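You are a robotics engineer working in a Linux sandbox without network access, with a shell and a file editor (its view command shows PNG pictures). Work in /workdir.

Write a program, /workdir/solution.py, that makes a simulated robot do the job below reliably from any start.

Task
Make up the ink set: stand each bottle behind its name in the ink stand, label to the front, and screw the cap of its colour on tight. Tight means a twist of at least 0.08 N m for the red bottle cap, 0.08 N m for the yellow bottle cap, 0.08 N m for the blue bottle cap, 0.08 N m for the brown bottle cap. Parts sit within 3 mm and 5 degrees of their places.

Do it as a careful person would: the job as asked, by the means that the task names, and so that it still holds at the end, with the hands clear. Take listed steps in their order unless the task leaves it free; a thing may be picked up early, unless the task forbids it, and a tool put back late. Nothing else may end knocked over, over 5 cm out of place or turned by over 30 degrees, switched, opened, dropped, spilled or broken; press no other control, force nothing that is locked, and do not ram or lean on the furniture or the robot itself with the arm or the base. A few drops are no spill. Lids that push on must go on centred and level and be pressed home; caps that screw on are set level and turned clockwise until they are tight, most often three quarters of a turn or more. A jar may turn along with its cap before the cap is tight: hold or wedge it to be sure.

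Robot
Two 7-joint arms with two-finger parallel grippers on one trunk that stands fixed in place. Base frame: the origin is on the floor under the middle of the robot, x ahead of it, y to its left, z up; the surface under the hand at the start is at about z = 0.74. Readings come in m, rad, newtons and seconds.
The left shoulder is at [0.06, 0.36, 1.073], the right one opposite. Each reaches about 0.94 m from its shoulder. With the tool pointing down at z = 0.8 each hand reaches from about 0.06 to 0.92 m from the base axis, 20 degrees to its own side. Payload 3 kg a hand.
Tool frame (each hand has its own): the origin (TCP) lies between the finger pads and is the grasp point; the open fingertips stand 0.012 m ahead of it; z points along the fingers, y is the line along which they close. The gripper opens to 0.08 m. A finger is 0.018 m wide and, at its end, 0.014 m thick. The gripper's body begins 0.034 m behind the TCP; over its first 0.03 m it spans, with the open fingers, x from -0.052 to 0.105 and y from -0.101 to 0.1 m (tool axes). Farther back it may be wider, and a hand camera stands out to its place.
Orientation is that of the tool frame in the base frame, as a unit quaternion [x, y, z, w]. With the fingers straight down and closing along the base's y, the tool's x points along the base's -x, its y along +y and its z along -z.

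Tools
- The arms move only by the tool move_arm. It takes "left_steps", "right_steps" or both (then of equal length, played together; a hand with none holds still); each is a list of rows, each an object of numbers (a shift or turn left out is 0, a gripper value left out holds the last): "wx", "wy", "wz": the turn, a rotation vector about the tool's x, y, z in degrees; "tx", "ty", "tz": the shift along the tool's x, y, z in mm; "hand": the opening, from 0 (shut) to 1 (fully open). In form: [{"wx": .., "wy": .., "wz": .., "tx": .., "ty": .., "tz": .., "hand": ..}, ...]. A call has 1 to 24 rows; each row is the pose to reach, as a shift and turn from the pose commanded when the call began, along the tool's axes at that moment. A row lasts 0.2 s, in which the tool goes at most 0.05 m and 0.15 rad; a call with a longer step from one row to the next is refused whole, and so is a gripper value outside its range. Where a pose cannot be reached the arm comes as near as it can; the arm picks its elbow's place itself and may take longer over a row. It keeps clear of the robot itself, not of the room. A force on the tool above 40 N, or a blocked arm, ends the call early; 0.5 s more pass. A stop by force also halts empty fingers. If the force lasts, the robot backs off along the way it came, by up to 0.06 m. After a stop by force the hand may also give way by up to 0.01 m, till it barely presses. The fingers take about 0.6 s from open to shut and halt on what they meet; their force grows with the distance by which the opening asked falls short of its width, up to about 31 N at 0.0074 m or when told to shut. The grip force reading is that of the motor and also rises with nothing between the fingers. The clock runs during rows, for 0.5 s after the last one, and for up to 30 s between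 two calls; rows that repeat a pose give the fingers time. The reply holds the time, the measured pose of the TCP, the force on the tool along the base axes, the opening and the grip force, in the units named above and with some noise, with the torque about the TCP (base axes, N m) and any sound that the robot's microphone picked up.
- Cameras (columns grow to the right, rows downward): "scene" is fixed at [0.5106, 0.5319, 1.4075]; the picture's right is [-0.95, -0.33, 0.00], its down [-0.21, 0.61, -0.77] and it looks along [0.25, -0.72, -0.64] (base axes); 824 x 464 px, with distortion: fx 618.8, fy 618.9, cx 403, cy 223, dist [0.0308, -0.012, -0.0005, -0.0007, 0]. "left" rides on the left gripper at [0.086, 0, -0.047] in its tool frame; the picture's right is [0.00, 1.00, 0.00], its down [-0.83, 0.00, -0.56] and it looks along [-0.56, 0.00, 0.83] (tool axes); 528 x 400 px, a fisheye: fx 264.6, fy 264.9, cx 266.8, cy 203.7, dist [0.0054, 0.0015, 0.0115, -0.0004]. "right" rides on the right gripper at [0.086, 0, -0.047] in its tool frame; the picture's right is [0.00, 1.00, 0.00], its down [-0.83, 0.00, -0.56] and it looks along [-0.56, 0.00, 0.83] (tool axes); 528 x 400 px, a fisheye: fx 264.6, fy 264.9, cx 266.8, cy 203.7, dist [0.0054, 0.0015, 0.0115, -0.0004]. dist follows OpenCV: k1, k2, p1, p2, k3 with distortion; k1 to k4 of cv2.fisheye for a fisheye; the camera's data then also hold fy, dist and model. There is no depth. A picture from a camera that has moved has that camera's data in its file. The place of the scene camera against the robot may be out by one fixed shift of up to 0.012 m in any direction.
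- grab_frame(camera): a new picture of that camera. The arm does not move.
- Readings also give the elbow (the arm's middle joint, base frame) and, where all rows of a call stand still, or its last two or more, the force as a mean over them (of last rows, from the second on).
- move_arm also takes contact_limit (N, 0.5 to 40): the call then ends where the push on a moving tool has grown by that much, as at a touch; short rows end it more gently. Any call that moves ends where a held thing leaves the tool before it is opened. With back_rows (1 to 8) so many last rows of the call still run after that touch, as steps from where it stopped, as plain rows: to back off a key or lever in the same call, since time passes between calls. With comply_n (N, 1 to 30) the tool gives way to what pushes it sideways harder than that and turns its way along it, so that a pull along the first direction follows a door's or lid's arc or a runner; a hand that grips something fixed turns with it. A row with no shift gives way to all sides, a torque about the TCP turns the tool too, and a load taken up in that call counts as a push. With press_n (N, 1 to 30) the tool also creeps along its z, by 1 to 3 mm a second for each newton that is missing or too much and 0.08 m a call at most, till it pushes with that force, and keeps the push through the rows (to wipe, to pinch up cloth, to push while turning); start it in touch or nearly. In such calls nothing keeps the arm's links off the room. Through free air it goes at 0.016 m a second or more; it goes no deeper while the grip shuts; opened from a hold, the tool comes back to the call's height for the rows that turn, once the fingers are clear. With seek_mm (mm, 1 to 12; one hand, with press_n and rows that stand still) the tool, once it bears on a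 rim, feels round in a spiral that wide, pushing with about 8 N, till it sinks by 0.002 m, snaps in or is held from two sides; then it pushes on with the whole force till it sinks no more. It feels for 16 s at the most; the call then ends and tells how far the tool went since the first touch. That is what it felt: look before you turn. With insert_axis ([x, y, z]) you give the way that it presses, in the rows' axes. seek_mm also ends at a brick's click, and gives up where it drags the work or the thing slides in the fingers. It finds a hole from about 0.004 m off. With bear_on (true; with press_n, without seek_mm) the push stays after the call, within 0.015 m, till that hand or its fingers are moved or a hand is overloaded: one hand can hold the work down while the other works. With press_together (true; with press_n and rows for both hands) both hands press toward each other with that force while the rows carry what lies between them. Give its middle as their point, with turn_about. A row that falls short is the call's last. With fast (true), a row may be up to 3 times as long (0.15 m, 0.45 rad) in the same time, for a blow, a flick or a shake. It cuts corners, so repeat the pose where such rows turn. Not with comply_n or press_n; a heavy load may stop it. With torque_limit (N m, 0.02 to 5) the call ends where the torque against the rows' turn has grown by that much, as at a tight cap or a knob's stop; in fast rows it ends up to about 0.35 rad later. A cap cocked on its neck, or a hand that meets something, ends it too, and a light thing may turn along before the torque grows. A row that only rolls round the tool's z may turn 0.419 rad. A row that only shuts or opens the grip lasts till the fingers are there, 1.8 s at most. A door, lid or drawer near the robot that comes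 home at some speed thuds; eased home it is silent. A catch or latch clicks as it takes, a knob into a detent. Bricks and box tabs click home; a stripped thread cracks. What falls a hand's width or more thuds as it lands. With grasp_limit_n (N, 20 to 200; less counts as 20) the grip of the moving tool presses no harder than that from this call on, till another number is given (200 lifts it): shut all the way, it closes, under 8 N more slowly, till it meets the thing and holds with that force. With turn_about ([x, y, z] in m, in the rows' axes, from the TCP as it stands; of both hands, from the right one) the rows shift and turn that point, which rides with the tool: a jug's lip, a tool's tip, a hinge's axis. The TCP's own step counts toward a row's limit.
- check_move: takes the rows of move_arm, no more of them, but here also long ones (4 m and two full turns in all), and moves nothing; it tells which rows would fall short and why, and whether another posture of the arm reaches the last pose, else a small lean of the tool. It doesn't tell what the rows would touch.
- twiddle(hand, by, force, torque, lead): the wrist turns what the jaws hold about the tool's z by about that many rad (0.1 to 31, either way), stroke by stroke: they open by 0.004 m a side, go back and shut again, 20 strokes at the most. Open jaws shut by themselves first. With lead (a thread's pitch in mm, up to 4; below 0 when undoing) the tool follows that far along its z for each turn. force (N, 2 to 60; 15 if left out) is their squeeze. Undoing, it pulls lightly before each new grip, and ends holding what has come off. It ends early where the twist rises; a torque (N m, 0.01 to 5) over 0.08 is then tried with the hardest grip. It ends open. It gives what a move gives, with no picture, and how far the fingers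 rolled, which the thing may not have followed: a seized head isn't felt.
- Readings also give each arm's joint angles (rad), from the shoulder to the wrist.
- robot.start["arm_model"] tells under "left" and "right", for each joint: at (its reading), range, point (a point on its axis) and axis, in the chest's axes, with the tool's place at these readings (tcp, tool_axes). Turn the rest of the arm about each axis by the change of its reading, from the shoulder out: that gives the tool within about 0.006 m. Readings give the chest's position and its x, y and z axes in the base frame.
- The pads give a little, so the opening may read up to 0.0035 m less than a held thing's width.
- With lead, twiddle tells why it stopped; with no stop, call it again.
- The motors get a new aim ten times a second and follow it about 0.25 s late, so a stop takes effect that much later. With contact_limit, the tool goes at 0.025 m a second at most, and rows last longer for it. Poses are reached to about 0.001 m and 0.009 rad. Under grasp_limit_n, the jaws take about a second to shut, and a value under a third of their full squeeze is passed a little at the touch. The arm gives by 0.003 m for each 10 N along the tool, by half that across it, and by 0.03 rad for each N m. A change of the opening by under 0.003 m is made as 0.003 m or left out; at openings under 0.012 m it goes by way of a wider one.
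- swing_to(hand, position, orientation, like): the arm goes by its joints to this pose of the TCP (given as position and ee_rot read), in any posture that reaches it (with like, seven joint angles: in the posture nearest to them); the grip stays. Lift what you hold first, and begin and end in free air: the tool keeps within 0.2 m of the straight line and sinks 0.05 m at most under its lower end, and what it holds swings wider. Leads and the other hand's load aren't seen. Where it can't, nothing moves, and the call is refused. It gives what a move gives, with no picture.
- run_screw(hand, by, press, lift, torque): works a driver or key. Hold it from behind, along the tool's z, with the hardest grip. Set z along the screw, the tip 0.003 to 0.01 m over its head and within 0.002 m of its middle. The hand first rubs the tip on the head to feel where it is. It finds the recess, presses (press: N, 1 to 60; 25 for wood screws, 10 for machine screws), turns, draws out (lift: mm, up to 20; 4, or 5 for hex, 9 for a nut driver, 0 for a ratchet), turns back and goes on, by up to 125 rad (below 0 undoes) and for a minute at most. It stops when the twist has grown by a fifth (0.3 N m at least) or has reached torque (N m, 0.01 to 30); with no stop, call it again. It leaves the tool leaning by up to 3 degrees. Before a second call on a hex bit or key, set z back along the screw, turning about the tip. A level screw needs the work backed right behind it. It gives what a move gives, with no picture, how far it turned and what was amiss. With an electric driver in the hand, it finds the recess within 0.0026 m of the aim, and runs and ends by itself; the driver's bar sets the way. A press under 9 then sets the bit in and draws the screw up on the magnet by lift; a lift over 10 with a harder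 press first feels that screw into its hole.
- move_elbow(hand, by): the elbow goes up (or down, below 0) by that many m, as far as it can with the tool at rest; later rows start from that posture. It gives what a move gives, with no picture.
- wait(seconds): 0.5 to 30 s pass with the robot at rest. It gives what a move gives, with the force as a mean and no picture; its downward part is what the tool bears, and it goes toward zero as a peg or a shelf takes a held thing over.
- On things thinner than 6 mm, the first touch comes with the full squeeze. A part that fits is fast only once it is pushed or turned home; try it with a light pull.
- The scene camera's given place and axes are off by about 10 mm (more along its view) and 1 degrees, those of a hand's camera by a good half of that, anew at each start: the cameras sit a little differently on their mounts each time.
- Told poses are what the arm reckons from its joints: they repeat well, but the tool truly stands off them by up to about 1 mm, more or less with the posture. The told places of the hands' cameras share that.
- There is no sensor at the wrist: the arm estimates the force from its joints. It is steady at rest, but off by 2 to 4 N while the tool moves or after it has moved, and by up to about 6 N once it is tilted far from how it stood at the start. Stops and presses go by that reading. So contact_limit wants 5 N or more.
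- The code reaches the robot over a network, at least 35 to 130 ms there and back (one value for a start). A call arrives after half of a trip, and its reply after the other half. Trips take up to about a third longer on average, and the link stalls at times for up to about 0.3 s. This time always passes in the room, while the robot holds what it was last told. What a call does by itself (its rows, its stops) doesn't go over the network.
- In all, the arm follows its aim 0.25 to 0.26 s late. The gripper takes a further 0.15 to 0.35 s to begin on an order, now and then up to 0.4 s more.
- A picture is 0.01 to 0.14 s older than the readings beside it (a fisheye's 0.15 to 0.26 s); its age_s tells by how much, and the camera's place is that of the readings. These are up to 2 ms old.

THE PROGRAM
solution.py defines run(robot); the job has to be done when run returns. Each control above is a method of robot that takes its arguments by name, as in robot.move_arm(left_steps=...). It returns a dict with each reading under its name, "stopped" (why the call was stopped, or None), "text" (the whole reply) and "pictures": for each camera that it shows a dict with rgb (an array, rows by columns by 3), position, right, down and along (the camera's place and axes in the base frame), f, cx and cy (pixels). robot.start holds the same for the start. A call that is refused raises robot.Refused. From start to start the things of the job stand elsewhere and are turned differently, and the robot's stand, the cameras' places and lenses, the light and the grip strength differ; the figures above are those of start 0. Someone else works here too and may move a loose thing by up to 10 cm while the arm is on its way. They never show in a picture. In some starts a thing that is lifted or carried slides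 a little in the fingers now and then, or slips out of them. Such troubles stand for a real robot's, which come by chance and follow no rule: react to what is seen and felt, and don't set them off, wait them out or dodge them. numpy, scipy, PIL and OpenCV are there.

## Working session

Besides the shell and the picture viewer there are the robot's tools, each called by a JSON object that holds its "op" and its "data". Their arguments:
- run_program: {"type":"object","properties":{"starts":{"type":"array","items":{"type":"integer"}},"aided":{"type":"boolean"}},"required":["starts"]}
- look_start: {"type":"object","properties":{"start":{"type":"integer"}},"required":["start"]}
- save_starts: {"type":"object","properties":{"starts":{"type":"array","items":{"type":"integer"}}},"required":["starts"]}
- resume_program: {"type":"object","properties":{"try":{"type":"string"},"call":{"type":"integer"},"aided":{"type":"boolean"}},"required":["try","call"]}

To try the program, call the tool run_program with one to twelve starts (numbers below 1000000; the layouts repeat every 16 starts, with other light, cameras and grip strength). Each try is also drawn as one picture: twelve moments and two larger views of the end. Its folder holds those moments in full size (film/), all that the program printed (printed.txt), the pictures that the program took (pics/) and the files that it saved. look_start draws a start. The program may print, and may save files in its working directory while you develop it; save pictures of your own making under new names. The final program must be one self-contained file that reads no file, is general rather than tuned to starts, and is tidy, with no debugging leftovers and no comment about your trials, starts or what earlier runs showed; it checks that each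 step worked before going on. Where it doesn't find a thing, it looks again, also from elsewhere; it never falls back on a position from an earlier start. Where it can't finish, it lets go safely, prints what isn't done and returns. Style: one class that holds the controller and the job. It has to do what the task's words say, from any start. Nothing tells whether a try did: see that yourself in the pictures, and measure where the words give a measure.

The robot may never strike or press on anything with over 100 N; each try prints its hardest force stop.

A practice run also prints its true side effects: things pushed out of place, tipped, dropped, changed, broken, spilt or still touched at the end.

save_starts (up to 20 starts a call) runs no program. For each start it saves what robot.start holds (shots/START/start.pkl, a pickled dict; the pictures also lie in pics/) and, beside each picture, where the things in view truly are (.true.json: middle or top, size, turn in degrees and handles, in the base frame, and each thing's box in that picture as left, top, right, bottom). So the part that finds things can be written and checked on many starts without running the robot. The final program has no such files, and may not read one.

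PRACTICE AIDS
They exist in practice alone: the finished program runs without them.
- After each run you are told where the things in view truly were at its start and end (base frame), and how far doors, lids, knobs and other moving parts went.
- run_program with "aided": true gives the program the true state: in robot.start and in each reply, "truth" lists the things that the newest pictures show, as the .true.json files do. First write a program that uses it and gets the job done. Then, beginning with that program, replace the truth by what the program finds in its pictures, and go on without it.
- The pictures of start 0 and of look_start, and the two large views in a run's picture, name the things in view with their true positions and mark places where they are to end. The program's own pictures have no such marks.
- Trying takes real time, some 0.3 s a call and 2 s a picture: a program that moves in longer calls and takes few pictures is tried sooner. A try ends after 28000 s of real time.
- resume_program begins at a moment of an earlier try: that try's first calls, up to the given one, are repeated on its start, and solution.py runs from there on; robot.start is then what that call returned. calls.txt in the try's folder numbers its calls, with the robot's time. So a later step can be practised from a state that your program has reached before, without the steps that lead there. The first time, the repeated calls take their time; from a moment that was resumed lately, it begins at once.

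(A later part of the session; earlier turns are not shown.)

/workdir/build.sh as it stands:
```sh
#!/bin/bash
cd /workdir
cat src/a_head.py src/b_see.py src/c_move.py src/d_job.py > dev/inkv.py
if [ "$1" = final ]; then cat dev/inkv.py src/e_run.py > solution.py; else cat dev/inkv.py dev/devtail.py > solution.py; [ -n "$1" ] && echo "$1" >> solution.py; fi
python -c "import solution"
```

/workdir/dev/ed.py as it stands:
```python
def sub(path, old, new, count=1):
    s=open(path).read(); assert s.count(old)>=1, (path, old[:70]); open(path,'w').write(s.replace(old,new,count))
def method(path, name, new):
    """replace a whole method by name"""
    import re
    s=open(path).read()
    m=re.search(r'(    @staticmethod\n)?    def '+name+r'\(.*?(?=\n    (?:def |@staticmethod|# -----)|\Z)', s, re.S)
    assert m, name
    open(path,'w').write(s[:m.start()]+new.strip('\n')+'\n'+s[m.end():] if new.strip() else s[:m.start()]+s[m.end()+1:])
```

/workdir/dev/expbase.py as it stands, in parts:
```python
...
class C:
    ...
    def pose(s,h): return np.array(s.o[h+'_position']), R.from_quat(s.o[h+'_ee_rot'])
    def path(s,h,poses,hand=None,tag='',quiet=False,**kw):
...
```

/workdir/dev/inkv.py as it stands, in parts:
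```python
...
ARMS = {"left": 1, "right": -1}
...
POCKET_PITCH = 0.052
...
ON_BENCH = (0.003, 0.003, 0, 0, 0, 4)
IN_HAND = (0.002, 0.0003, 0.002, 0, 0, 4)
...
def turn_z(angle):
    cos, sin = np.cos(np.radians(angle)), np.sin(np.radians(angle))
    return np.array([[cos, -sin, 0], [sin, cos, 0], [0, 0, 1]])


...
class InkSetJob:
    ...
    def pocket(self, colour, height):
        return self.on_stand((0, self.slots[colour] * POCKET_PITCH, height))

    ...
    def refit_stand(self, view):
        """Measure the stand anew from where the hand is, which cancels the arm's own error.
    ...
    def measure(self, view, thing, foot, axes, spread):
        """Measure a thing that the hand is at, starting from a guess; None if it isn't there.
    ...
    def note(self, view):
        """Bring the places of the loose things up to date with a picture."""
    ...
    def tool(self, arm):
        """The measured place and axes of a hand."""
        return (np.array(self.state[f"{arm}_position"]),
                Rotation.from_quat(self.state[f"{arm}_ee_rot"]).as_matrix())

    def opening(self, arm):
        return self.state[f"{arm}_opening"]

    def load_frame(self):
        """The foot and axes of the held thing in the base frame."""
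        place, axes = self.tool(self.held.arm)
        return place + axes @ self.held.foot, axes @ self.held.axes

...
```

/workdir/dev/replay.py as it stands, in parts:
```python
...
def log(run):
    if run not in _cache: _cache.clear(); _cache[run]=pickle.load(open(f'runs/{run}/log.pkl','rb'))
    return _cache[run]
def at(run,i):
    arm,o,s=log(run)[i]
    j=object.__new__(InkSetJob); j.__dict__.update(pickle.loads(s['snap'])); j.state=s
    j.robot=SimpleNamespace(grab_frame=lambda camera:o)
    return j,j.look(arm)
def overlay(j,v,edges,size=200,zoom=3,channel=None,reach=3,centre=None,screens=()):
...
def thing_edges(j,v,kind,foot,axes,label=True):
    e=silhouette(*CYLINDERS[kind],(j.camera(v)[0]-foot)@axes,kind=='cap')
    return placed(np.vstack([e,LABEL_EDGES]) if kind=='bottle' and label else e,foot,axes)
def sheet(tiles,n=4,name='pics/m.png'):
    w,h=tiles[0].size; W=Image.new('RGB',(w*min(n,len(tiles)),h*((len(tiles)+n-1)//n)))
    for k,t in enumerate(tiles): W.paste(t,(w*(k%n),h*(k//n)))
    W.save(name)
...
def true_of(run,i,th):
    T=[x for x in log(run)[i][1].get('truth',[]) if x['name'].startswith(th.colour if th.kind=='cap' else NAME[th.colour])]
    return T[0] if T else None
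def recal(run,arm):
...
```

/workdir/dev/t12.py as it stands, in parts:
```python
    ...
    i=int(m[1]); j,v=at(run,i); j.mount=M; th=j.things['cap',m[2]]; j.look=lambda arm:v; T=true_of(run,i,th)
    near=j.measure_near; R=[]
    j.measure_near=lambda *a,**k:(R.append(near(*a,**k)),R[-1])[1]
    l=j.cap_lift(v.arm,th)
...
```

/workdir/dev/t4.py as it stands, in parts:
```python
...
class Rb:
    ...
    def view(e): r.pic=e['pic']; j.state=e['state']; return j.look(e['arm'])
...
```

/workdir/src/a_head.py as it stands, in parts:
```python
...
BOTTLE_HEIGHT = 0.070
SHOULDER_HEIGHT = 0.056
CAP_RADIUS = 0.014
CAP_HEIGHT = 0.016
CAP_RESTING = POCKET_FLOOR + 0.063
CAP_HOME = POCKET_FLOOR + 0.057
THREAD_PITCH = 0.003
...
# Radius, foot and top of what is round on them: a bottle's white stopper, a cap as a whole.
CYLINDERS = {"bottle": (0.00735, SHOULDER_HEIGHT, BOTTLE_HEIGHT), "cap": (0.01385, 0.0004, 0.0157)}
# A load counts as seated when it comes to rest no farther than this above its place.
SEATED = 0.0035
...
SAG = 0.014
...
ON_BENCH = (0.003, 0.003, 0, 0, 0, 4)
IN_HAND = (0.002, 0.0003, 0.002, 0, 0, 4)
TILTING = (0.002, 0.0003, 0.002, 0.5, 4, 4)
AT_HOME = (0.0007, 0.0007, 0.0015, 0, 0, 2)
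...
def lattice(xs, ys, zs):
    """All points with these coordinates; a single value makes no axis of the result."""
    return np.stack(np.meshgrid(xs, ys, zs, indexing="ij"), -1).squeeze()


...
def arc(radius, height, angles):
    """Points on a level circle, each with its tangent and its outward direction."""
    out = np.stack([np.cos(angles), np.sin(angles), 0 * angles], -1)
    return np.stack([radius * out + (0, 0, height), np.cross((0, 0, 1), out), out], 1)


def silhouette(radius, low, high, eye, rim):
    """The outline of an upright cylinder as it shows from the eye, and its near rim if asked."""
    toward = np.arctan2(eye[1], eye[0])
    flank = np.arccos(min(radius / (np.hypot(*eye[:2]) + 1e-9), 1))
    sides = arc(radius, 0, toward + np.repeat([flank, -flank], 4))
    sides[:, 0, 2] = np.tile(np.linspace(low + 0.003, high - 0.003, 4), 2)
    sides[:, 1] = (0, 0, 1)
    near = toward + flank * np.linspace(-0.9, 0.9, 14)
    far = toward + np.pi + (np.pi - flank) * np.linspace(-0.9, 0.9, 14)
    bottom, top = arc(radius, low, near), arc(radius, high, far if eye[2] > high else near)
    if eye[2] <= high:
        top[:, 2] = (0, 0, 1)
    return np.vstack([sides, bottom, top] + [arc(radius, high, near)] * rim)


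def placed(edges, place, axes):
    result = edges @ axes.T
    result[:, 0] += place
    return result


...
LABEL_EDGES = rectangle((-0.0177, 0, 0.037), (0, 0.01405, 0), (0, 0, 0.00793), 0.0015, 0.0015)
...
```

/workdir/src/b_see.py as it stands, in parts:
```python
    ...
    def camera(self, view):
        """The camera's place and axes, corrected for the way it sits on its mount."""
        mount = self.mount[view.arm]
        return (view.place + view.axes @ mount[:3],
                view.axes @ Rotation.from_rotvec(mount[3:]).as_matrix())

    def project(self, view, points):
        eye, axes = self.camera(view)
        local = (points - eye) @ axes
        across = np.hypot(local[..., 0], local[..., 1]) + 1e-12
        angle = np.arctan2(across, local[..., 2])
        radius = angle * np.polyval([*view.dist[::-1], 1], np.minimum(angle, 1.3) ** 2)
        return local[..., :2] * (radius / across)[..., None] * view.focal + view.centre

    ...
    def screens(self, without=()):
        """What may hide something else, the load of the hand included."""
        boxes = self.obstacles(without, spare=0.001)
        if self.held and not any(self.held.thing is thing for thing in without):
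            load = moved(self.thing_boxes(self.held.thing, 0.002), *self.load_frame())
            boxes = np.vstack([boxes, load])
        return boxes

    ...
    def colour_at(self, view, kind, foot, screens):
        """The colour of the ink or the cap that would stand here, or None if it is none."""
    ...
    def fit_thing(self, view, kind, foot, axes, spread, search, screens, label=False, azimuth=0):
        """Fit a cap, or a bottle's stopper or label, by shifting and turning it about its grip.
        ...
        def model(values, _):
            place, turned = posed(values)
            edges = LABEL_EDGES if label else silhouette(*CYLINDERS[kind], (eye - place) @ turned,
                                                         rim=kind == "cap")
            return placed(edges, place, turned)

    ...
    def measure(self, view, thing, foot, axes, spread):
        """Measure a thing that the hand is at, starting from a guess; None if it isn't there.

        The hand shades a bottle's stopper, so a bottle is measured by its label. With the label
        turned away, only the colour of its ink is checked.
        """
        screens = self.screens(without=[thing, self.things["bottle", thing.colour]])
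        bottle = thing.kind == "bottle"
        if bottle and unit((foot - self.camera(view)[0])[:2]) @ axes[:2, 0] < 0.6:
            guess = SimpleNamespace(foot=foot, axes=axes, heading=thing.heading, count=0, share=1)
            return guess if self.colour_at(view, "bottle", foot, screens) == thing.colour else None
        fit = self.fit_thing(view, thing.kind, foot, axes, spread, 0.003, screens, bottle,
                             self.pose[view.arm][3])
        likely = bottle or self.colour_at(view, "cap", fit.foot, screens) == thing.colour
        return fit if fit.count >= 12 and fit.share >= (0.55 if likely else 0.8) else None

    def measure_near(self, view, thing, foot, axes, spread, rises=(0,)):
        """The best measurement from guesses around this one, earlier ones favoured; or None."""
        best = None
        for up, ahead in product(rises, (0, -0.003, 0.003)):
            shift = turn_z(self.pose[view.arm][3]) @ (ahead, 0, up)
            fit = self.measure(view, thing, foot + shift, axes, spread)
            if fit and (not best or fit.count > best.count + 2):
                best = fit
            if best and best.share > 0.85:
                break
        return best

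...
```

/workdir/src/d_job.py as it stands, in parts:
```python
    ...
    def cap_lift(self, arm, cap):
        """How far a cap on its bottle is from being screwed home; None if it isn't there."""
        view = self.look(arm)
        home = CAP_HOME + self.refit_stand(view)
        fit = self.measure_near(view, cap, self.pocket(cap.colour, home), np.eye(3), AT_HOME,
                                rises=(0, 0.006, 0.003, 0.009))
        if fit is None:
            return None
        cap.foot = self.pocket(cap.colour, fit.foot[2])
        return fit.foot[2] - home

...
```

```bash
cd /workdir && cat > dev/t13.py <<'E'
# chained replay of pick -> grip -> hover, variants against truth
import sys,pickle,glob,os,re; sys.path.insert(0,'dev')
from replay import *
import inkv, copy
np.set_printoptions(precision=1)
def chains(pat):
  out=[]
  for run in sorted(os.path.basename(r) for r in glob.glob('runs/'+pat)):
    if len(log(run))<20: continue
    M={a:recal(run,a) for a in ARMS}
    H=[pickle.loads(e[2]['snap'])['held'] for e in log(run)]
    for i,h in enumerate(H):
        if not h or H[i-1] or h.thing.kind!=KIND: continue
        seq=[]
        for k in range(i-3,i+1):
            j,v=at(run,k); j.mount=M; j.robot=None; seq.append((j,v,true_of(run,k,h.thing),[x for x in log(run)[k][1]['truth'] if x['name']=='ink stand']))
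        if all(s[2] for s in seq) and seq[-1][0].opening(h.arm)>.015: out.append((run,i,(h.thing.kind,h.thing.colour),seq))
  return out
KIND=sys.argv[2]
C=chains(sys.argv[1])
def near(j,v,th,foot,axes,spread,shifts,enough):
    best=None
    for s in shifts:
        f=j.measure(v,th,foot+turn_z(j.pose[v.arm][3])@s,axes,spread)
        if f and (not best or f.count>best.count+2): best=f
        if best and best.share>enough: break
    return best
ONE=[(0,0,0)]; AH=[(0,0,0),(-.003,0,0),(.003,0,0)]
def variant(name,pick=AH,gs=IN_HAND,gsh=ONE,hs=IN_HAND,hsh=ONE,enough=.85,verbose=False):
    rows=[]
    for run,i,key,seq in C:
        seq=[(copy.deepcopy(j),v,T,S) for j,v,T,S in seq]
        j,v,T,_=seq[0]; j.note(v); th=j.things[key]; foot,head=th.foot,th.heading
        if foot is None: print(run,i,'lost'); continue
        F=turn_z(j.pose[v.arm][3]); half=(0,0,.035 if KIND=='bottle' else .008)
        e0=(foot-T['centre']+half)@F
        j,v,T,_=seq[1]; f=near(j,v,j.things[key],foot,turn_z(head or 0),ON_BENCH,pick,.85)
        if not f: print(run,i,'pick none'); continue
        e1=(f.foot-T['centre']+half)@F
        j,v,T,_=seq[2]; p,R=j.tool(v.arm); c=f.foot-R[:,1]*((f.foot-p)@R[:,1])
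        g=near(j,v,j.things[key],c,f.axes,gs,gsh,.85)
        if not g: print(run,i,'grip none'); continue
        e2=(g.foot-T['centre']+half)@F; hf,ha=(g.foot-p)@R,R.T@g.axes
        j,v,T,S=seq[3]; j.held.foot,j.held.axes=hf,ha; f0,a0=j.load_frame(); F=turn_z(j.pose[v.arm][3])
        if not S or f0[2]<.77: continue
        h=near(j,v,j.held.thing,f0,a0,hs,hsh,enough)
        if not h: print(run,i,'hover none'); continue
        rise=j.refit_stand(v); ts=np.array(S[0]['centre']); ref=np.array(T['centre'])-half+j.pocket(key[1],rise)-np.array([ts[0],ts[1]+j.slots[key[1]]*POCKET_PITCH,0])
        rows.append(np.array([e0,e1,e2,(f0-ref)@F,(h.foot-ref)@F])*1000)
        if verbose and abs(rows[-1][3:]).max()>1.5: print(run[4:],i,key[1],j.pose[v.arm][4:].round(),*rows[-1],'%.2f %.2f %.2f'%(f.share,g.share,h.share))
    r=np.array(rows); print(name,len(r))
    for k,n in enumerate(['note','pick','grip','kept','fresh']):
        if verbose or k>1: print('   ',n,r[:,k].mean(0),'sd',np.round(r[:,k].std(0),2).tolist(),'max',abs(r[:,k]).max(0))
variant('base',verbose=True)
variant('grip z tight',gs=(.002,.0003,.0005,0,0,4))
variant('grip ahead tight',gs=(.0005,.0003,.002,0,0,4),hs=(.0005,.0003,.002,0,0,4))
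variant('both .7/1',gs=(.0007,.0003,.001,0,0,4),hs=(.0007,.0003,.001,0,0,4))
variant('both .3/1',gs=(.0003,.0003,.001,0,0,4),hs=(.0003,.0003,.001,0,0,4))
E
python dev/t13.py '016*' cap; python dev/t13.py '016*' bottle
```

```text
016_start48 53 grip none
016_start48 65 grip none
016_start49 44 grip none
start49 56 blue [0. 0.] [ 0.7  0.2 -0. ] [ 0.6  0.4 -0. ] [ 1.2 -0.  -0.5] [ 0.7 -0.3 -1.6] [ 0.2 -0.3 -0.6] 0.92 0.62 0.68
016_start50 65 grip none
start50 77 blue [21.  0.] [ 0.   0.5 -0. ] [ 0.1  0.3 -0. ] [ 0.6 -0.5  0.3] [ 1.6 -0.6  1. ] [ 0.8 -0.6  1. ] 0.70 0.77 0.84
start51 53 red [-0.  0.] [ 0.8 -0.3 -0. ] [ 0.3 -0.4 -0. ] [ 0.9 -0.2 -0.1] [-1.6 -0.3 -1. ] [-1.5 -0.5 -0.8] 0.94 0.87 0.82
start52 48 yellow [-0.  0.] [ 1.  -0.6 -0. ] [ 0.8 -0.3 -0. ] [ 1.  -0.6 -0.1] [ 1.4  0.1 -0. ] [ 1.7 -0.  -0.1] 0.96 0.90 0.85
start52 54 brown [0. 0.] [ 0.5 -0.6 -0. ] [ 0.2 -0.9 -0. ] [ 0.7  0.  -0.2] [1.7 0.3 0.1] [ 2.2  0.1 -0.8] 0.78 0.77 0.82
start54 46 blue [0. 0.] [-0.8  0.1 -0. ] [-0.8  0.3 -0. ] [-0.  -0.4 -0.6] [ 2.5 -1.2  0.3] [ 2.1 -1.1  0.5] 0.92 0.77 0.81
start54 52 brown [-0.  0.] [-0.5  0.2 -0. ] [-0.3  0.6 -0. ] [ 0.2 -0.1 -0.8] [ 2.1 -0.8 -0.7] [ 1.6 -0.7 -0.5] 0.76 0.87 0.82
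start55 44 brown [15.  0.] [-0.2 -0.4 -0. ] [-0.2 -0.3 -0. ] [ 0.6 -0.4  0.5] [1.5 0.6 0. ] [0.8 0.5 0.4] 0.64 0.68 0.89
start55 60 red [8. 0.] [ 0.3  0.1 -0. ] [ 0.2  0.1 -0. ] [-0.  -0.2  0.3] [-1.5  0.9  0.7] [-2.6  0.8  1.6] 0.80 0.61 0.65
016_start56 58 grip none
start57 50 brown [-0.  0.] [ 0.2 -1.5 -0. ] [ 0.2 -1.9 -0. ] [ 0.9 -0.3 -0.9] [ 3.3 -1.2 -0.7] [ 2.4 -1.   0.4] 0.78 0.77 0.77
start60 101 blue [  39. -180.] [-1.3 -0.5 -0. ] [-1.6 -0.3 -0. ] [-2.  -0.2 -1.4] [-2.2 -1.  -1.4] [-2.1 -1.  -2.1] 0.64 0.74 0.64
start60 125 blue [  39. -180.] [-1.1 -0.  -0. ] [-0.5  0.6 -0. ] [-1.2 -0.4 -0.8] [-1.1 -0.2 -0.5] [-1.8  0.1 -2.6] 0.62 0.65 0.76
base 39
    note [ 0.3 -0.2 -0. ] sd [0.67, 0.68, 0.0] max [1.4 1.7 0. ]
    pick [ 0.2 -0.2 -0. ] sd [0.66, 0.7, 0.0] max [1.6 1.9 0. ]
    grip [ 0.3 -0.2 -0.1] sd [0.75, 0.48, 0.52] max [2.  1.5 1.4]
    kept [ 0.2 -0.  -0.1] sd [1.12, 0.57, 0.6] max [3.3 1.2 1.6]
    fresh [ 0.1 -0.  -0.1] sd [1.1, 0.53, 0.82] max [2.6 1.1 2.6]
016_start48 53 grip none
016_start48 65 grip none
016_start50 65 grip none
grip z tight 41
    grip [ 0.4 -0.2 -0. ] sd [0.92, 0.49, 0.17] max [3.3 1.5 0.4]
    kept [0.3 0.  0.1] sd [1.15, 0.57, 0.74] max [4.1 1.2 3. ]
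    fresh [ 0.2  0.  -0. ] sd [1.19, 0.52, 0.68] max [4.  1.1 1.8]
016_start48 53 grip none
016_start48 65 grip none
016_start49 44 grip none
016_start56 58 grip none
grip ahead tight 40
    grip [ 0.2 -0.2  0. ] sd [0.72, 0.47, 0.41] max [2.  1.5 1.4]
    kept [ 0.1 -0.   0. ] sd [0.91, 0.56, 0.56] max [2.5 1.2 1.4]
    fresh [ 0.2 -0.  -0. ] sd [0.88, 0.53, 0.62] max [2.4 1.1 2.1]
016_start48 53 grip none
016_start48 65 grip none
016_start50 65 hover none
016_start56 58 grip none
both .7/1 40
    grip [ 0.2 -0.2  0. ] sd [0.71, 0.5, 0.28] max [2.  1.5 0.7]
    kept [0.2 0.  0. ] sd [0.92, 0.56, 0.56] max [2.6 1.2 1.2]
    fresh [0.2 0.  0. ] sd [0.88, 0.53, 0.48] max [2.5 1.1 1.1]
016_start48 53 grip none
016_start48 65 grip none
016_start56 58 grip none
both .3/1 41
    grip [ 0.2 -0.2  0.1] sd [0.7, 0.5, 0.28] max [2.  1.5 0.7]
    kept [0.1 0.  0.1] sd [0.88, 0.56, 0.56] max [2.4 1.2 1.4]
    fresh [0.1 0.  0.1] sd [0.87, 0.53, 0.47] max [2.4 1.1 1.2]
start49 23 brown [15.  0.] [0.5 0.5 0. ] [0.8 0.6 0. ] [0.2 0.4 0.3] [-0.8  0.2  0.2] [-1.6  0.6  0.6] 1.00 1.00 1.00
start54 30 brown [8. 0.] [-0.6  0.3  0. ] [-0.9  0.5  0. ] [-0.5  0.2  0.5] [-0.4  1.5  1.1] [-0.1  1.2  0.5] 1.00 1.00 1.00
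base 44
    note [ 0.1 -0.2  0. ] sd [0.7, 0.57, 0.0] max [2.3 1.9 0. ]
    pick [ 0.1 -0.2  0. ] sd [0.8, 0.54, 0.0] max [3.8 1.7 0. ]
    grip [-0.  -0.1  0.2] sd [0.64, 0.48, 0.34] max [2.8 1.3 1.2]
    kept [-0.4  0.   0.5] sd [0.54, 0.55, 0.47] max [1.5 1.5 1.4]
    fresh [-0.4  0.   0.4] sd [0.57, 0.55, 0.43] max [1.6 1.2 1.1]
grip z tight 44
    grip [ 0.2 -0.1  0.1] sd [0.85, 0.5, 0.11] max [4.3 1.3 0.4]
    kept [-0.2  0.   0.3] sd [0.65, 0.56, 0.45] max [2.9 1.6 1.3]
    fresh [-0.3 -0.   0.3] sd [0.61, 0.55, 0.41] max [1.8 1.2 1.1]
grip ahead tight 44
    grip [ 0.1 -0.1  0.1] sd [0.78, 0.49, 0.25] max [3.7 1.3 0.7]
    kept [-0.2  0.   0.4] sd [0.59, 0.55, 0.47] max [2.3 1.6 1.1]
    fresh [-0.3 -0.   0.2] sd [0.58, 0.54, 0.41] max [2.2 1.2 1.1]
both .7/1 44
    grip [ 0.1 -0.1  0.1] sd [0.77, 0.49, 0.21] max [3.7 1.3 0.7]
    kept [-0.2  0.   0.4] sd [0.59, 0.55, 0.46] max [2.3 1.6 1.1]
    fresh [-0.3 -0.   0.3] sd [0.58, 0.55, 0.4] max [2.2 1.2 1. ]
both .3/1 44
    grip [ 0.2 -0.1  0.1] sd [0.81, 0.5, 0.25] max [3.7 1.3 0.7]
    kept [-0.2  0.   0.3] sd [0.61, 0.55, 0.48] max [2.4 1.6 1.1]
    fresh [-0.2 -0.   0.2] sd [0.6, 0.55, 0.43] max [2.3 1.2 1.1]
```

```bash
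cd /workdir && cat > dev/r10.py <<'E'
import sys; sys.path.insert(0,'dev')
from replay import *
tiles=[]
for spec in sys.argv[1:]:
    run,i=spec.split(':'); i=int(i)
    M={a:recal(run,a) for a in ARMS}
    col=at(run,i)[0].held.thing.colour
    for k in (i-1,i):
        j,v=at(run,k); j.mount=M; th=j.things['cap',col]; T=true_of(run,k,th)
        sc=j.screens(without=[th,j.things['bottle',th.colour]])
        tf=np.array(T['centre'])-(0,0,.008)
        fit=j.fit_thing(v,'cap',tf,np.eye(3),(.0007,.0003,.001,0,0,0),.003,sc,False,j.pose[v.arm][3])
        c=j.project(v,tf+(0,0,.008))
        tiles.append(overlay(j,v,thing_edges(j,v,'cap',fit.foot,fit.axes),size=110,zoom=3,centre=c,screens=sc,reach=2))
        print(spec,k,j.pose[v.arm][3:],(fit.foot-tf)@turn_z(j.pose[v.arm][3])*1000,fit.count,fit.share,j.colour_at(v,'cap',fit.foot,sc))
sheet(tiles,4)
E
python dev/r10.py 016_start48:53 016_start48:65 016_start49:44 016_start50:65 016_start56:58 016_start57:50
```

```text
016_start48:53 52 [20. 15.  0.] [-0.06 -0.08 -0.21] 20 0.47619047619047616 None
016_start48:53 53 [19.39 14.87  0.  ] [ 0.02 -0.09 -0.4 ] 24 0.5581395348837209 yellow
016_start48:65 64 [10. 21.  0.] [ 0.   -0.12 -0.15] 31 0.7209302325581395 None
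016_start48:65 65 [29.33 20.83  0.  ] [ 0.04 -0.1   0.01] 27 0.6428571428571429 red
016_start49:44 43 [10.  0.  0.] [0.08 0.16 0.75] 22 0.5116279069767442 brown
016_start49:44 44 [19.44  0.22  0.  ] [0.14 0.22 0.4 ] 22 0.5789473684210527 brown
016_start50:65 64 [20. 15.  0.] [-0.04 -0.07  0.56] 27 0.6923076923076923 None
016_start50:65 65 [19.75 15.1   0.  ] [-0.07 -0.06  0.44] 22 0.5641025641025641 brown
016_start56:58 57 [20. 15.  0.] [ 0.04  0.02 -0.05] 22 0.5641025641025641 blue
016_start56:58 58 [29.56 14.95  0.  ] [-0.01 -0.06  0.08] 29 0.6904761904761905 blue
016_start57:50 49 [30.  0.  0.] [ 0.21 -0.1  -0.46] 31 0.7560975609756098 brown
016_start57:50 50 [19.57 -0.16  0.  ] [ 0.16 -0.04  0.7 ] 22 0.5365853658536586 brown
```

View /workdir/pics/m.png

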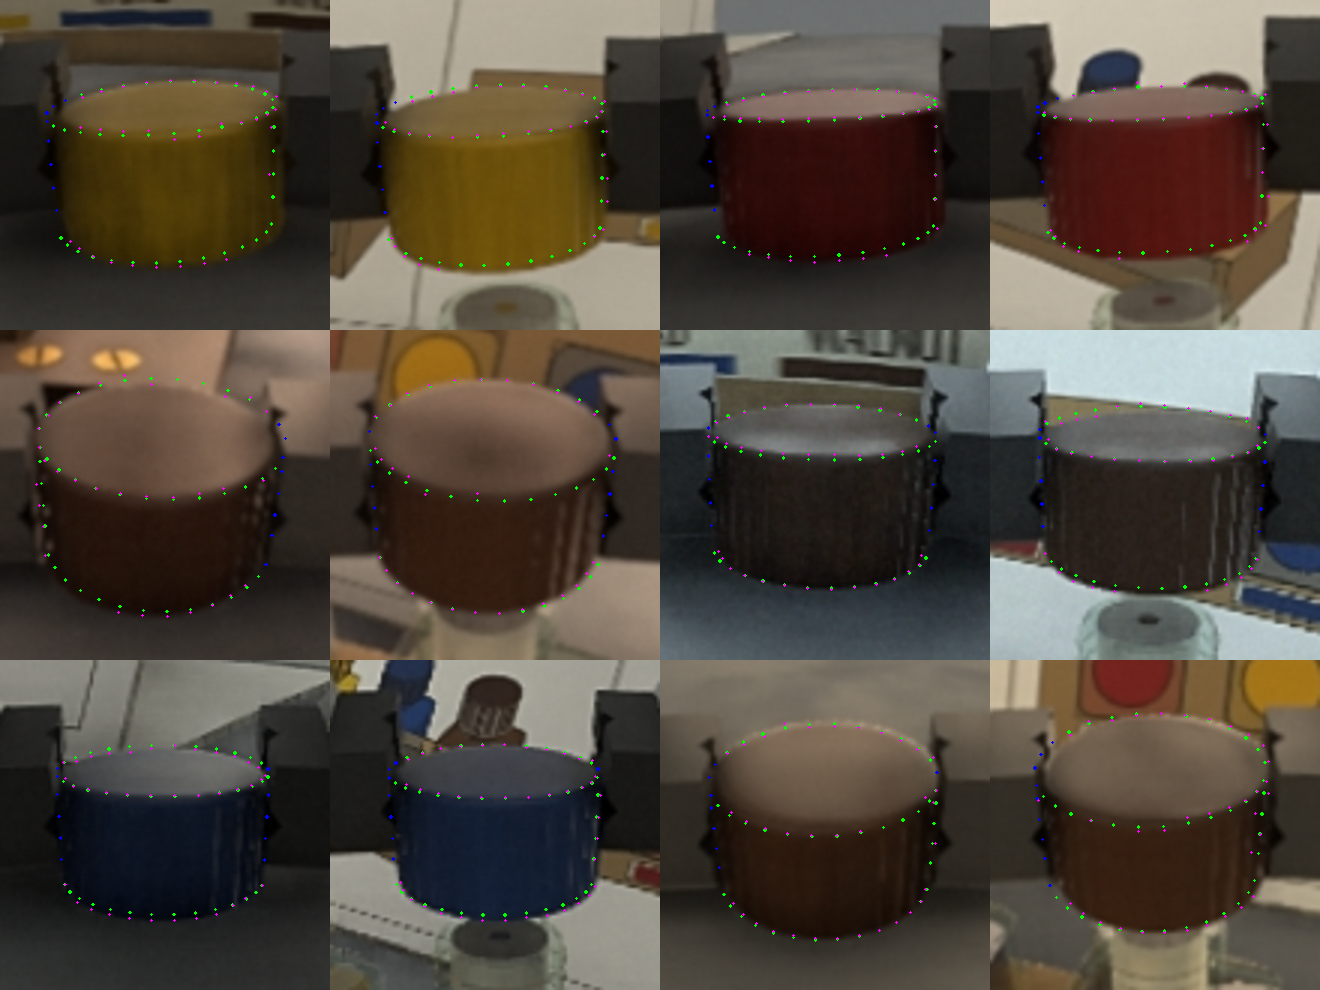

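```bash
cd /workdir && cat > dev/t14.py <<'E'
import sys; sys.argv=[sys.argv[0],'016*','cap']
exec(open('dev/t13.py').read().split("ONE=")[0])
base=inkv.silhouette
def make(dr,dz,fr,fz):
    def sil(radius,low,high,eye,rim):
        e=base(radius,low,high,eye,rim)
        if rim:
            for sl,a,b in((slice(36,50),dr,dz),(slice(22,36),fr,fz)):
                e[sl,0,:2]*=1-a/radius; e[sl,0,2]-=b
        return e
    return sil
for p in [(0,0,0,0),(.0003,0,0,0),(.0006,0,0,0),(.0003,-.0002,0,0),(0,-.0003,0,0),(.0003,-.0002,.0003,0),(.0003,-.0002,0,.0002),(.0005,-.0003,.0005,0)]:
    inkv.silhouette=make(*p); rows=[]
    for run,i,key,seq in C:
        row=[]
        for j,v,T,S in seq[1:]:
            th=j.things[key]; tf=np.array(T['centre'])-(0,0,.008); sc=j.screens(without=[th,j.things['bottle',key[1]]])
            f=j.fit_thing(v,'cap',tf,np.eye(3),(.002,.001,.002,0,0,0),.003,sc,False,j.pose[v.arm][3])
            row.append((f.share*100,*((f.foot-tf)@turn_z(j.pose[v.arm][3])*1000)))
        rows.append(row)
    r=np.array(rows); print(np.array(p)*1000,*[f"| {np.percentile(r[:,k,0],[0,10,50]).round()} m{r[:,k,[1,3]].mean(0)} s{r[:,k,1].std():.2f}" for k in range(3)])
E
python dev/t14.py
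```

```text
[0 0 0 0] | [44. 69. 88.] m[ 0.4 -0.3] s0.75 | [51. 65. 78.] m[ 0.2 -0. ] s0.76 | [65. 68. 78.] m[0. 0.] s0.77
[0.3 0.  0.  0. ] | [48. 77. 92.] m[ 0.4 -0.4] s0.71 | [62. 68. 79.] m[0.2 0. ] s0.81 | [62. 68. 79.] m[0. 0.] s0.79
[0.6 0.  0.  0. ] | [64. 76. 90.] m[ 0.4 -0.4] s0.66 | [57. 66. 79.] m[0.2 0. ] s0.78 | [66. 71. 83.] m[0. 0.] s0.78
[ 0.3 -0.2  0.   0. ] | [46. 80. 90.] m[ 0.4 -0.4] s0.70 | [56. 63. 79.] m[0.1 0.1] s0.71 | [64. 69. 83.] m[-0.  0.] s0.79
[ 0.  -0.3  0.   0. ] | [48. 79. 90.] m[ 0.4 -0.4] s0.73 | [49. 64. 77.] m[0.1 0. ] s0.78 | [62. 65. 81.] m[-0.  0.] s0.80
[ 0.3 -0.2  0.3  0. ] | [58. 80. 90.] m[ 0.1 -0. ] s0.65 | [56. 66. 80.] m[-0.1  0.3] s0.66 | [61. 72. 87.] m[-0.2  0.2] s0.71
[ 0.3 -0.2  0.   0.2] | [48. 79. 90.] m[ 0.2 -0.1] s0.68 | [57. 63. 81.] m[-0.1  0.3] s0.74 | [65. 71. 85.] m[-0.2  0.2] s0.78
[ 0.5 -0.3  0.5  0. ] | [70. 72. 84.] m[-0.   0.2] s0.58 | [63. 75. 86.] m[-0.2  0.4] s0.59 | [67. 77. 93.] m[-0.2  0.3] s0.66
```

```bash
cd /workdir && sed -i 's/^for p in \[.*/for p in [(c,-h,c,-h) for c in (.0004,.0006,.0008,.001) for h in (0,.00015,.0003)]:/' dev/t14.py && python dev/t14.py
```

```text
[0.4 0.  0.4 0. ] | [68. 80. 90.] m[0.1 0.1] s0.63 | [55. 64. 75.] m[-0.   0.3] s0.72 | [61. 69. 81.] m[-0.2  0.3] s0.70
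[ 0.4 -0.1  0.4 -0.1] | [68. 78. 90.] m[ 0.2 -0.1] s0.64 | [51. 62. 80.] m[0.1 0.1] s0.70 | [60. 74. 85.] m[-0.1  0.1] s0.71
[ 0.4 -0.3  0.4 -0.3] | [68. 76. 88.] m[ 0.3 -0.3] s0.64 | [54. 65. 82.] m[ 0.3 -0.1] s0.75 | [58. 73. 89.] m[ 0.1 -0. ] s0.69
[0.6 0.  0.6 0. ] | [74. 76. 86.] m[-0.1  0.3] s0.58 | [57. 71. 82.] m[-0.2  0.5] s0.64 | [63. 73. 86.] m[-0.4  0.4] s0.68
[ 0.6 -0.1  0.6 -0.1] | [68. 74. 84.] m[0.  0.2] s0.58 | [66. 71. 86.] m[-0.1  0.3] s0.61 | [63. 76. 89.] m[-0.2  0.3] s0.64
[ 0.6 -0.3  0.6 -0.3] | [68. 72. 84.] m[ 0.2 -0.1] s0.60 | [68. 72. 87.] m[0.1 0.1] s0.63 | [65. 78. 93.] m[0.  0.1] s0.61
[0.8 0.  0.8 0. ] | [66. 70. 80.] m[-0.2  0.5] s0.56 | [71. 74. 88.] m[-0.4  0.7] s0.56 | [68. 79. 90.] m[-0.5  0.6] s0.61
[ 0.8 -0.1  0.8 -0.1] | [66. 70. 80.] m[-0.1  0.3] s0.56 | [69. 76. 88.] m[-0.3  0.5] s0.60 | [70. 77. 91.] m[-0.3  0.4] s0.59
[ 0.8 -0.3  0.8 -0.3] | [66. 68. 78.] m[0.1 0.2] s0.56 | [68. 78. 89.] m[-0.1  0.3] s0.61 | [72. 78. 93.] m[-0.1  0.2] s0.53
[1. 0. 1. 0.] | [62. 68. 76.] m[-0.3  0.8] s0.55 | [67. 75. 88.] m[-0.7  0.9] s0.62 | [71. 79. 93.] m[-0.6  0.7] s0.65
[ 1.  -0.1  1.  -0.1] | [60. 68. 74.] m[-0.2  0.5] s0.54 | [67. 77. 89.] m[-0.4  0.7] s0.60 | [70. 80. 91.] m[-0.4  0.5] s0.52
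[ 1.  -0.3  1.  -0.3] | [58. 67. 74.] m[-0.   0.4] s0.54 | [70. 78. 90.] m[-0.1  0.4] s0.57 | [70. 77. 91.] m[-0.1  0.3] s0.49
```

```bash
cd /workdir && python - <<'E'
import sys; sys.path.insert(0,'dev')
from ed import *
A,B,C,D='src/a_head.py','src/b_see.py','src/c_move.py','src/d_job.py'
s=open(A).read(); i=s.index('def silhouette'); k=s.index('def placed')
s=s[:i]+'''def silhouette(kind, eye):
    """The outline of a stopper or a cap as it shows from the eye, with a cap's near top edge."""
    radius, low, high = CYLINDERS[kind]
    toward = np.arctan2(eye[1], eye[0])
    flank = np.arccos(min(radius / (np.hypot(*eye[:2]) + 1e-9), 1))
    sides = arc(radius, 0, toward + np.repeat([flank, -flank], 4))
    sides[:, 0, 2] = np.tile(np.linspace(low + 0.003, high - 0.003, 4), 2)
    sides[:, 1] = (0, 0, 1)
    near = toward + flank * np.linspace(-0.9, 0.9, 14)
    far = toward + np.pi + (np.pi - flank) * np.linspace(-0.9, 0.9, 14)
    rim = far if eye[2] > high else near
    if kind == "cap":
        top = arc(radius - CAP_BEVEL, high, np.append(rim, near))
    else:
        top = arc(radius, high, rim)
    if eye[2] <= high:
        top[:, 2] = (0, 0, 1)
    return np.vstack([sides, arc(radius, low, near), top])


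'''+s[k:]
s=s.replace('(0.01385, 0.0004, 0.0157)','(0.01385, 0.0004, CAP_HEIGHT)').replace('CAP_HEIGHT = 0.016\n','CAP_HEIGHT = 0.016\nCAP_BEVEL = 0.0006\n')
s=s.replace('''CYLINDERS = {"bottle": (0.00735, SHOULDER_HEIGHT, BOTTLE_HEIGHT), "cap": (0.01385, 0.0004, CAP_HEIGHT)}''','''CYLINDERS = {"bottle": (0.00735, SHOULDER_HEIGHT, BOTTLE_HEIGHT),
             "cap": (0.01385, 0.0004, CAP_HEIGHT)}''')
open(A,'w').write(s)
sub(B,'''            edges = LABEL_EDGES if label else silhouette(*CYLINDERS[kind], (eye - place) @ turned,
                                                         rim=kind == "cap")
''','''            edges = LABEL_EDGES if label else silhouette(kind, (eye - place) @ turned)
''')
sub('dev/replay.py',"silhouette(*CYLINDERS[kind],(j.camera(v)[0]-foot)@axes,kind=='cap')","silhouette(kind,(j.camera(v)[0]-foot)@axes)")
E
./build.sh final
cat > dev/t15.py <<'E'
# shares of false fits: guesses displaced from the truth
import sys; sys.argv=[sys.argv[0],'016*','cap']
exec(open('dev/t13.py').read().split("ONE=")[0])
for name,k,spread in (('pick',1,ON_BENCH),('grip',2,(.001,.0003,.001,0,0,0)),('hover',3,(.001,.0003,.001,0,0,0))):
  for d in [(0,0,0),(2,0,0),(-2,0,0),(4,0,0),(-4,0,0),(8,0,0),(-8,0,0),(0,0,2),(0,0,4),(0,0,8),(0,40,0),(40,0,0)]:
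    if k==1 and d[2]: continue
    rows=[]
    for run,i,key,seq in C:
        j,v,T,S=seq[k]; F=turn_z(j.pose[v.arm][3])
        th=j.things[key]; tf=np.array(T['centre'])-(0,0,.008); sc=j.screens(without=[th,j.things['bottle',key[1]]])
        f=j.fit_thing(v,'cap',tf+F@d/1000,np.eye(3),spread,.003,sc,False,j.pose[v.arm][3])
        rows.append((f.share*100,np.linalg.norm(f.foot-tf)*1000,f.count,j.colour_at(v,'cap',f.foot,sc)==key[1]))
    r=np.array(rows); ok=r[:,1]<2.2
    print(name,d,'right',ok.sum(),ok.any() and np.percentile(r[ok,0],[0,10,50]).round(),'colour',r[ok,3].sum(),'wrong',(~ok).any() and np.percentile(r[~ok,0],[50,90,100]).round(), (~ok).any() and r[~ok,1][r[~ok,0]>65].round())
E
python dev/t15.py
```

```text
pick (0, 0, 0) right 47 [64. 72. 80.] colour 47.0 wrong False False
pick (2, 0, 0) right 47 [64. 70. 80.] colour 47.0 wrong False False
pick (-2, 0, 0) right 47 [64. 73. 80.] colour 47.0 wrong False False
pick (4, 0, 0) right 44 [20. 70. 80.] colour 44.0 wrong [24. 26. 26.] []
pick (-4, 0, 0) right 42 [64. 70. 80.] colour 42.0 wrong [40. 66. 76.] [2.]
pick (8, 0, 0) right 15 [72. 73. 80.] colour 15.0 wrong [19. 26. 42.] []
pick (-8, 0, 0) right 1 [96. 96. 96.] colour 1.0 wrong [12. 25. 72.] [2.]
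pick (0, 40, 0) right 0 False colour 0.0 wrong [ 0.  2. 10.] []
pick (40, 0, 0) right 0 False colour 0.0 wrong [ 4. 20. 36.] []
grip (0, 0, 0) right 47 [33. 60. 81.] colour 44.0 wrong False False
grip (2, 0, 0) right 47 [28. 55. 76.] colour 44.0 wrong False False
grip (-2, 0, 0) right 46 [33. 57. 82.] colour 43.0 wrong [66. 66. 66.] [2.]
grip (4, 0, 0) right 2 [87. 87. 88.] colour 2.0 wrong [66. 76. 84.] [4. 2. 3. 3. 3. 4. 4. 3. 4. 3. 3. 3. 2. 3. 2. 3. 3. 4. 3. 4. 3. 3. 3.]
grip (-4, 0, 0) right 5 [68. 76. 90.] colour 5.0 wrong [59. 76. 93.] [4. 3. 4. 3. 2. 3. 3. 3. 4. 3. 3. 3. 3. 2.]
grip (8, 0, 0) right 0 False colour 0.0 wrong [29. 60. 62.] []
grip (-8, 0, 0) right 0 False colour 0.0 wrong [20. 44. 58.] []
grip (0, 0, 2) right 46 [19. 55. 82.] colour 44.0 wrong [53. 53. 53.] []
grip (0, 0, 4) right 6 [77. 80. 93.] colour 6.0 wrong [29. 55. 72.] [2. 2. 4. 3.]
grip (0, 0, 8) right 0 False colour 0.0 wrong [28. 43. 59.] []
grip (0, 40, 0) right 0 False colour 0.0 wrong [ 3. 15. 27.] []
grip (40, 0, 0) right 0 False colour 0.0 wrong [12. 24. 40.] []
hover (0, 0, 0) right 47 [50. 65. 88.] colour 47.0 wrong False False
hover (2, 0, 0) right 46 [31. 51. 80.] colour 46.0 wrong [42. 42. 42.] []
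hover (-2, 0, 0) right 45 [48. 60. 88.] colour 45.0 wrong [89. 90. 91.] [2. 2.]
hover (4, 0, 0) right 0 False colour 0.0 wrong [63. 82. 98.] [2. 3. 3. 3. 3. 4. 2. 3. 3. 3. 3. 2. 3. 3. 3. 3. 3. 3. 2. 2. 3.]
hover (-4, 0, 0) right 7 [86. 88. 93.] colour 7.0 wrong [ 64.  89. 100.] [4. 3. 2. 2. 3. 2. 4. 4. 3. 3. 2. 2. 3. 3. 2. 3. 3. 3. 2.]
hover (8, 0, 0) right 0 False colour 0.0 wrong [24. 53. 66.] [8.]
hover (-8, 0, 0) right 0 False colour 0.0 wrong [27. 57. 80.] [8. 8. 8.]
hover (0, 0, 2) right 47 [24. 47. 86.] colour 47.0 wrong False False
hover (0, 0, 4) right 7 [74. 74. 92.] colour 7.0 wrong [33. 65. 75.] [3. 2. 3. 4.]
hover (0, 0, 8) right 0 False colour 0.0 wrong [29. 38. 55.] []
hover (0, 40, 0) right 0 False colour 0.0 wrong [27. 37. 45.] []
hover (40, 0, 0) right 0 False colour 0.0 wrong [18. 32. 56.] []
```

```bash
cd /workdir && python - <<'E'
import sys; sys.path.insert(0,'dev')
from ed import *
A,B,C,D='src/a_head.py','src/b_see.py','src/c_move.py','src/d_job.py'
sub(A,"IN_HAND = (0.002, 0.0003, 0.002, 0, 0, 4)","IN_HAND = (0.0008, 0.0007, 0.0012, 0, 0, 4)")
sub(A,"TILTING = (0.002, 0.0003, 0.002, 0.5, 4, 4)","TILTING = (0.0008, 0.0007, 0.0012, 0.5, 4, 4)")
sub(B,'''        likely = bottle or self.colour_at(view, "cap", fit.foot, screens) == thing.colour
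        return fit if fit.count >= 12 and fit.share >= (0.55 if likely else 0.8) else None
''','''        return fit if fit.count >= 12 and fit.share >= 0.5 else None
''')
method(B,'measure_near','''
    def measure_best(self, view, thing, feet, axes, spread):
        """The best of the measurements that start from these guesses, or None."""
        fits = [self.measure(view, thing, foot, axes, spread) for foot in feet]
        return max(filter(None, fits), key=lambda fit: fit.count, default=None)

    def measure_near(self, view, thing, foot, axes, spread, rises=0):
        """Measure a thing from a guess and, unless that fits well, from others around it."""
        fit = self.measure(view, thing, foot, axes, spread)
        if fit and fit.share > 0.65:
            return fit
        shifts = lattice((0, -0.003, 0.003), 0, rises).reshape(-1, 3)
        feet = foot + shifts @ turn_z(self.pose[view.arm][3]).T
        return self.measure_best(view, thing, feet, axes, spread)
''')
sub(D,'''        fit = self.measure_near(view, cap, self.pocket(cap.colour, home), np.eye(3), AT_HOME,
                                rises=(0, 0.006, 0.003, 0.009))
''','''        feet = self.pocket(cap.colour, home) + lattice(0, 0, np.arange(0, 0.009, 0.002))
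        fit = self.measure_best(view, cap, feet, np.eye(3), AT_HOME)
''')
sub('dev/t12.py',"near=j.measure_near","near=j.measure_best"); sub('dev/t12.py',"j.measure_near=lambda","j.measure_best=lambda")
s=open('dev/t13.py').read(); s=s[:s.index("variant('base'")]+"""near=lambda j,v,th,foot,axes,spread,shifts,enough: j.measure_near(v,th,foot,axes,spread,np.linspace(0,-SAG,6) if j.held else 0)
variant('base',verbose=True)
variant('.5/.5/1',gs=(.0005,.0005,.001,0,0,4),hs=(.0005,.0005,.001,0,0,4))
variant('1.5/1/1.5',gs=(.0015,.001,.0015,0,0,4),hs=(.0015,.001,.0015,0,0,4))
"""; open('dev/t13.py','w').write(s)
E
./build.sh final; python dev/t13.py '016*' cap; python dev/t13.py '016*' bottle; python dev/t12.py '016*' | grep -v "start60 10"
```

```text
start48 65 red [21.  0.] [-1.7 -1.4 -0. ] [-0.6 -1.6  0. ] [-0.8 -1.2 -0.3] [-1.7 -0.6  0.8] [-1.7 -0.4  0.1] 0.96 0.91 0.93
start51 53 red [-0.  0.] [ 0.7 -0.4 -0. ] [ 0.5 -0.4 -0. ] [ 0.4 -0.2  0.3] [-2.  -0.3 -0.6] [-1.9 -0.5 -0.5] 0.78 0.83 0.90
start54 52 brown [-0.  0.] [-0.6  0.2 -0. ] [-0.3  0.7 -0. ] [-0.3 -0.1 -0.4] [ 1.5 -0.8 -0.3] [ 1.3 -0.6 -0.3] 0.72 0.76 0.81
start56 58 blue [15.  0.] [-1.2  0.2 -0. ] [-0.7 -0.1 -0. ] [-0.8  0.1 -0.4] [-0.7 -0.3  2.5] [-0.9 -0.5  0.7] 0.78 0.81 0.95
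start57 50 brown [-0.  0.] [-0.4 -1.4 -0. ] [-0.6 -1.4 -0. ] [-0.8 -0.5  0.7] [ 1.7 -1.4  1. ] [ 1.6 -0.9  1.1] 0.68 0.79 0.89
start60 101 blue [  39. -180.] [-0.8 -0.  -0. ] [-1.1  0.6 -0. ] [-1.6  0.4 -0.4] [-1.9 -0.5 -0.4] [-1.9 -0.7 -0.2] 0.76 0.76 0.76
base 44
    note [ 0.1 -0.2 -0. ] sd [0.7, 0.68, 0.0] max [1.7 1.7 0. ]
    pick [ 0.1 -0.2 -0. ] sd [0.67, 0.68, 0.0] max [1.4 1.8 0. ]
    grip [ 0.1 -0.2  0.1] sd [0.71, 0.59, 0.31] max [1.6 1.6 0.7]
    kept [-0.  -0.   0.2] sd [0.89, 0.56, 0.62] max [2.  1.4 2.5]
    fresh [-0.  -0.   0.2] sd [0.87, 0.47, 0.39] max [1.9 1.1 1.1]
.5/.5/1 44
    grip [ 0.1 -0.2  0.1] sd [0.73, 0.57, 0.28] max [1.6 1.6 0.8]
    kept [ 0.  -0.   0.2] sd [0.88, 0.56, 0.62] max [2.  1.3 2.5]
    fresh [ 0.  -0.   0.1] sd [0.87, 0.47, 0.39] max [1.9 1.1 1.1]
1.5/1/1.5 44
    grip [-0.  -0.2  0.2] sd [0.77, 0.59, 0.39] max [1.7 1.6 1.3]
    kept [-0.1 -0.   0.2] sd [0.91, 0.56, 0.68] max [2.  1.3 2.5]
    fresh [-0.1 -0.   0.2] sd [0.87, 0.47, 0.42] max [1.9 1.1 1.4]
start54 30 brown [8. 0.] [-0.6  0.3  0. ] [-0.9  0.5  0. ] [-0.1  0.3  0.3] [-0.1  1.7  0.9] [-0.2  1.1  0.6] 1.00 1.00 1.00
start60 33 blue [39.  0.] [-1.1 -0.6  0. ] [-0.3 -0.3  0. ] [-0.3 -0.7 -0.1] [ 0.3 -1.4  0.4] [ 0.4 -1.5 -0.1] 1.00 1.00 0.95
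start60 42 brown [27.  0.] [ 2.3 -0.6  0. ] [ 3.8 -0.1  0. ] [3.4 0.4 1. ] [ 2.  -0.5 -0.7] [ 1.8 -0.6 -0.5] 1.00 1.00 0.80
base 44
    note [ 0.1 -0.2  0. ] sd [0.7, 0.57, 0.0] max [2.3 1.9 0. ]
    pick [ 0.1 -0.2  0. ] sd [0.8, 0.54, 0.0] max [3.8 1.7 0. ]
    grip [ 0.1 -0.2  0.1] sd [0.74, 0.52, 0.22] max [3.4 1.5 1. ]
    kept [-0.2 -0.   0.4] sd [0.57, 0.61, 0.42] max [2.  1.7 1.1]
    fresh [-0.3 -0.   0.3] sd [0.54, 0.59, 0.38] max [1.8 1.5 0.9]
.5/.5/1 44
    grip [ 0.1 -0.2  0.1] sd [0.79, 0.51, 0.22] max [3.7 1.4 0.7]
    kept [-0.2 -0.   0.4] sd [0.6, 0.6, 0.45] max [2.3 1.7 1.1]
    fresh [-0.3 -0.   0.2] sd [0.57, 0.58, 0.39] max [2.2 1.5 1. ]
1.5/1/1.5 44
    grip [ 0.1 -0.2  0.2] sd [0.67, 0.53, 0.26] max [2.8 1.5 1.3]
    kept [-0.2 -0.   0.4] sd [0.55, 0.62, 0.4] max [1.4 1.8 1.3]
    fresh [-0.3 -0.   0.3] sd [0.53, 0.59, 0.39] max [1.3 1.7 1.1]
016_start48 29 bottle yellow err [-0.6 -1.9  0.8] moved [-0.6 -0.4 -1. ] tilt 0.8 44 1.00
016_start48 65 cap red err [-2.1 -0.4  0.2] moved [ 0.3 -0.1 -1. ] tilt 0.4 43 0.93
016_start51 32 bottle red err [ 2.4  1.  -2.1] moved [ -0.9   0.6 -14.1] tilt 0.5 44 1.00
016_start52 54 cap brown err [ 1.3 -0.1  0.1] moved [ 0.2 -0.2 -0.2] tilt 2.9 35 0.80
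016_start52 60 cap red err [-0.5  0.  -0.4] moved [-0.1  0.2 -0.4] tilt 3.7 34 0.83
016_start52 66 cap blue err [ 0.7 -0.   0.1] moved [-0.  -0.3  0.5] tilt 2.8 35 0.78
016_start54 46 cap blue err [ 1.7 -1.1  0.8] moved [-0.2  0.1 -0.2] tilt 1.3 35 0.76
016_start56 58 cap blue err [-1.3 -0.5  0.9] moved [ 0.  -0.1 -2. ] tilt 0.1 40 0.98
016_start57 50 cap brown err [ 2.5 -0.9  0.5] moved [-0.5  0.3  0.2] tilt 0.5 38 0.84
016_start57 51 cap brown err [ 2.4 -0.5  0.3] moved [-0.4  0.1  0.8] tilt 2.0 30 0.71
016_start57 46 yellow lift 1.3 [0.73, 0.006, 0.813] 0.68
016_start57 55 brown lift 1.6 [0.73, -0.098, 0.813] 0.66
016_start60 42 bottle brown err [ 2.  -0.7 -0.6] moved [-0.   0.2  1. ] tilt 0.8 35 0.80
016_start60 44 bottle brown err [ 2.1  0.4 -0.8] moved [-0.1  0.1  1.3] tilt 0.8 36 0.82
016_start60 45 bottle brown err [ 2.8  2.  -0.4] moved [-0.2  0.3  1.2] tilt 1.3 35 0.80
016_start60 46 bottle brown err [ 1.5  2.1 -0.8] moved [-0.   0.3  1.2] tilt 0.9 35 0.80
016_start60 47 bottle brown err [ 2.2  1.3 -0.7] moved [-0.4  0.6  1.2] tilt 0.9 40 0.91
016_start60 48 bottle brown err [2.  2.3 0.1] moved [-0.1  0.   1. ] tilt 0.7 37 0.84
016_start60 125 cap blue err [-0.7  0.2  0.1] moved [-0.3  0.2 -0.1] tilt 2.2 33 0.67
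016_start60 131 cap yellow err [ 2.3 -0.3  0.1] moved [-0.3  0.2  0.5] tilt 2.6 33 0.77
bottle 50 tilt [0.4 0.9 1.6] share [ 79.5  81.6 100. ] err [-0.1  0.1  0.2] [0.9 0.8 0.5]
cap 53 tilt [0.8 2.9 5.8] share [67.3 72.1 90.5] err [-0.3 -0.1  0.2] [1.1 0.5 0.4]
red 22 [70. 74. 84.] [-0.9  0.1  0.8]
yellow 22 [68. 74. 81.] [-0.5  0.2  1.3]
blue 22 [70. 72. 80.] [-1.   0.2  1.1]
brown 24 [64. 66. 78.] [-0.7  0.2  1.6]
```

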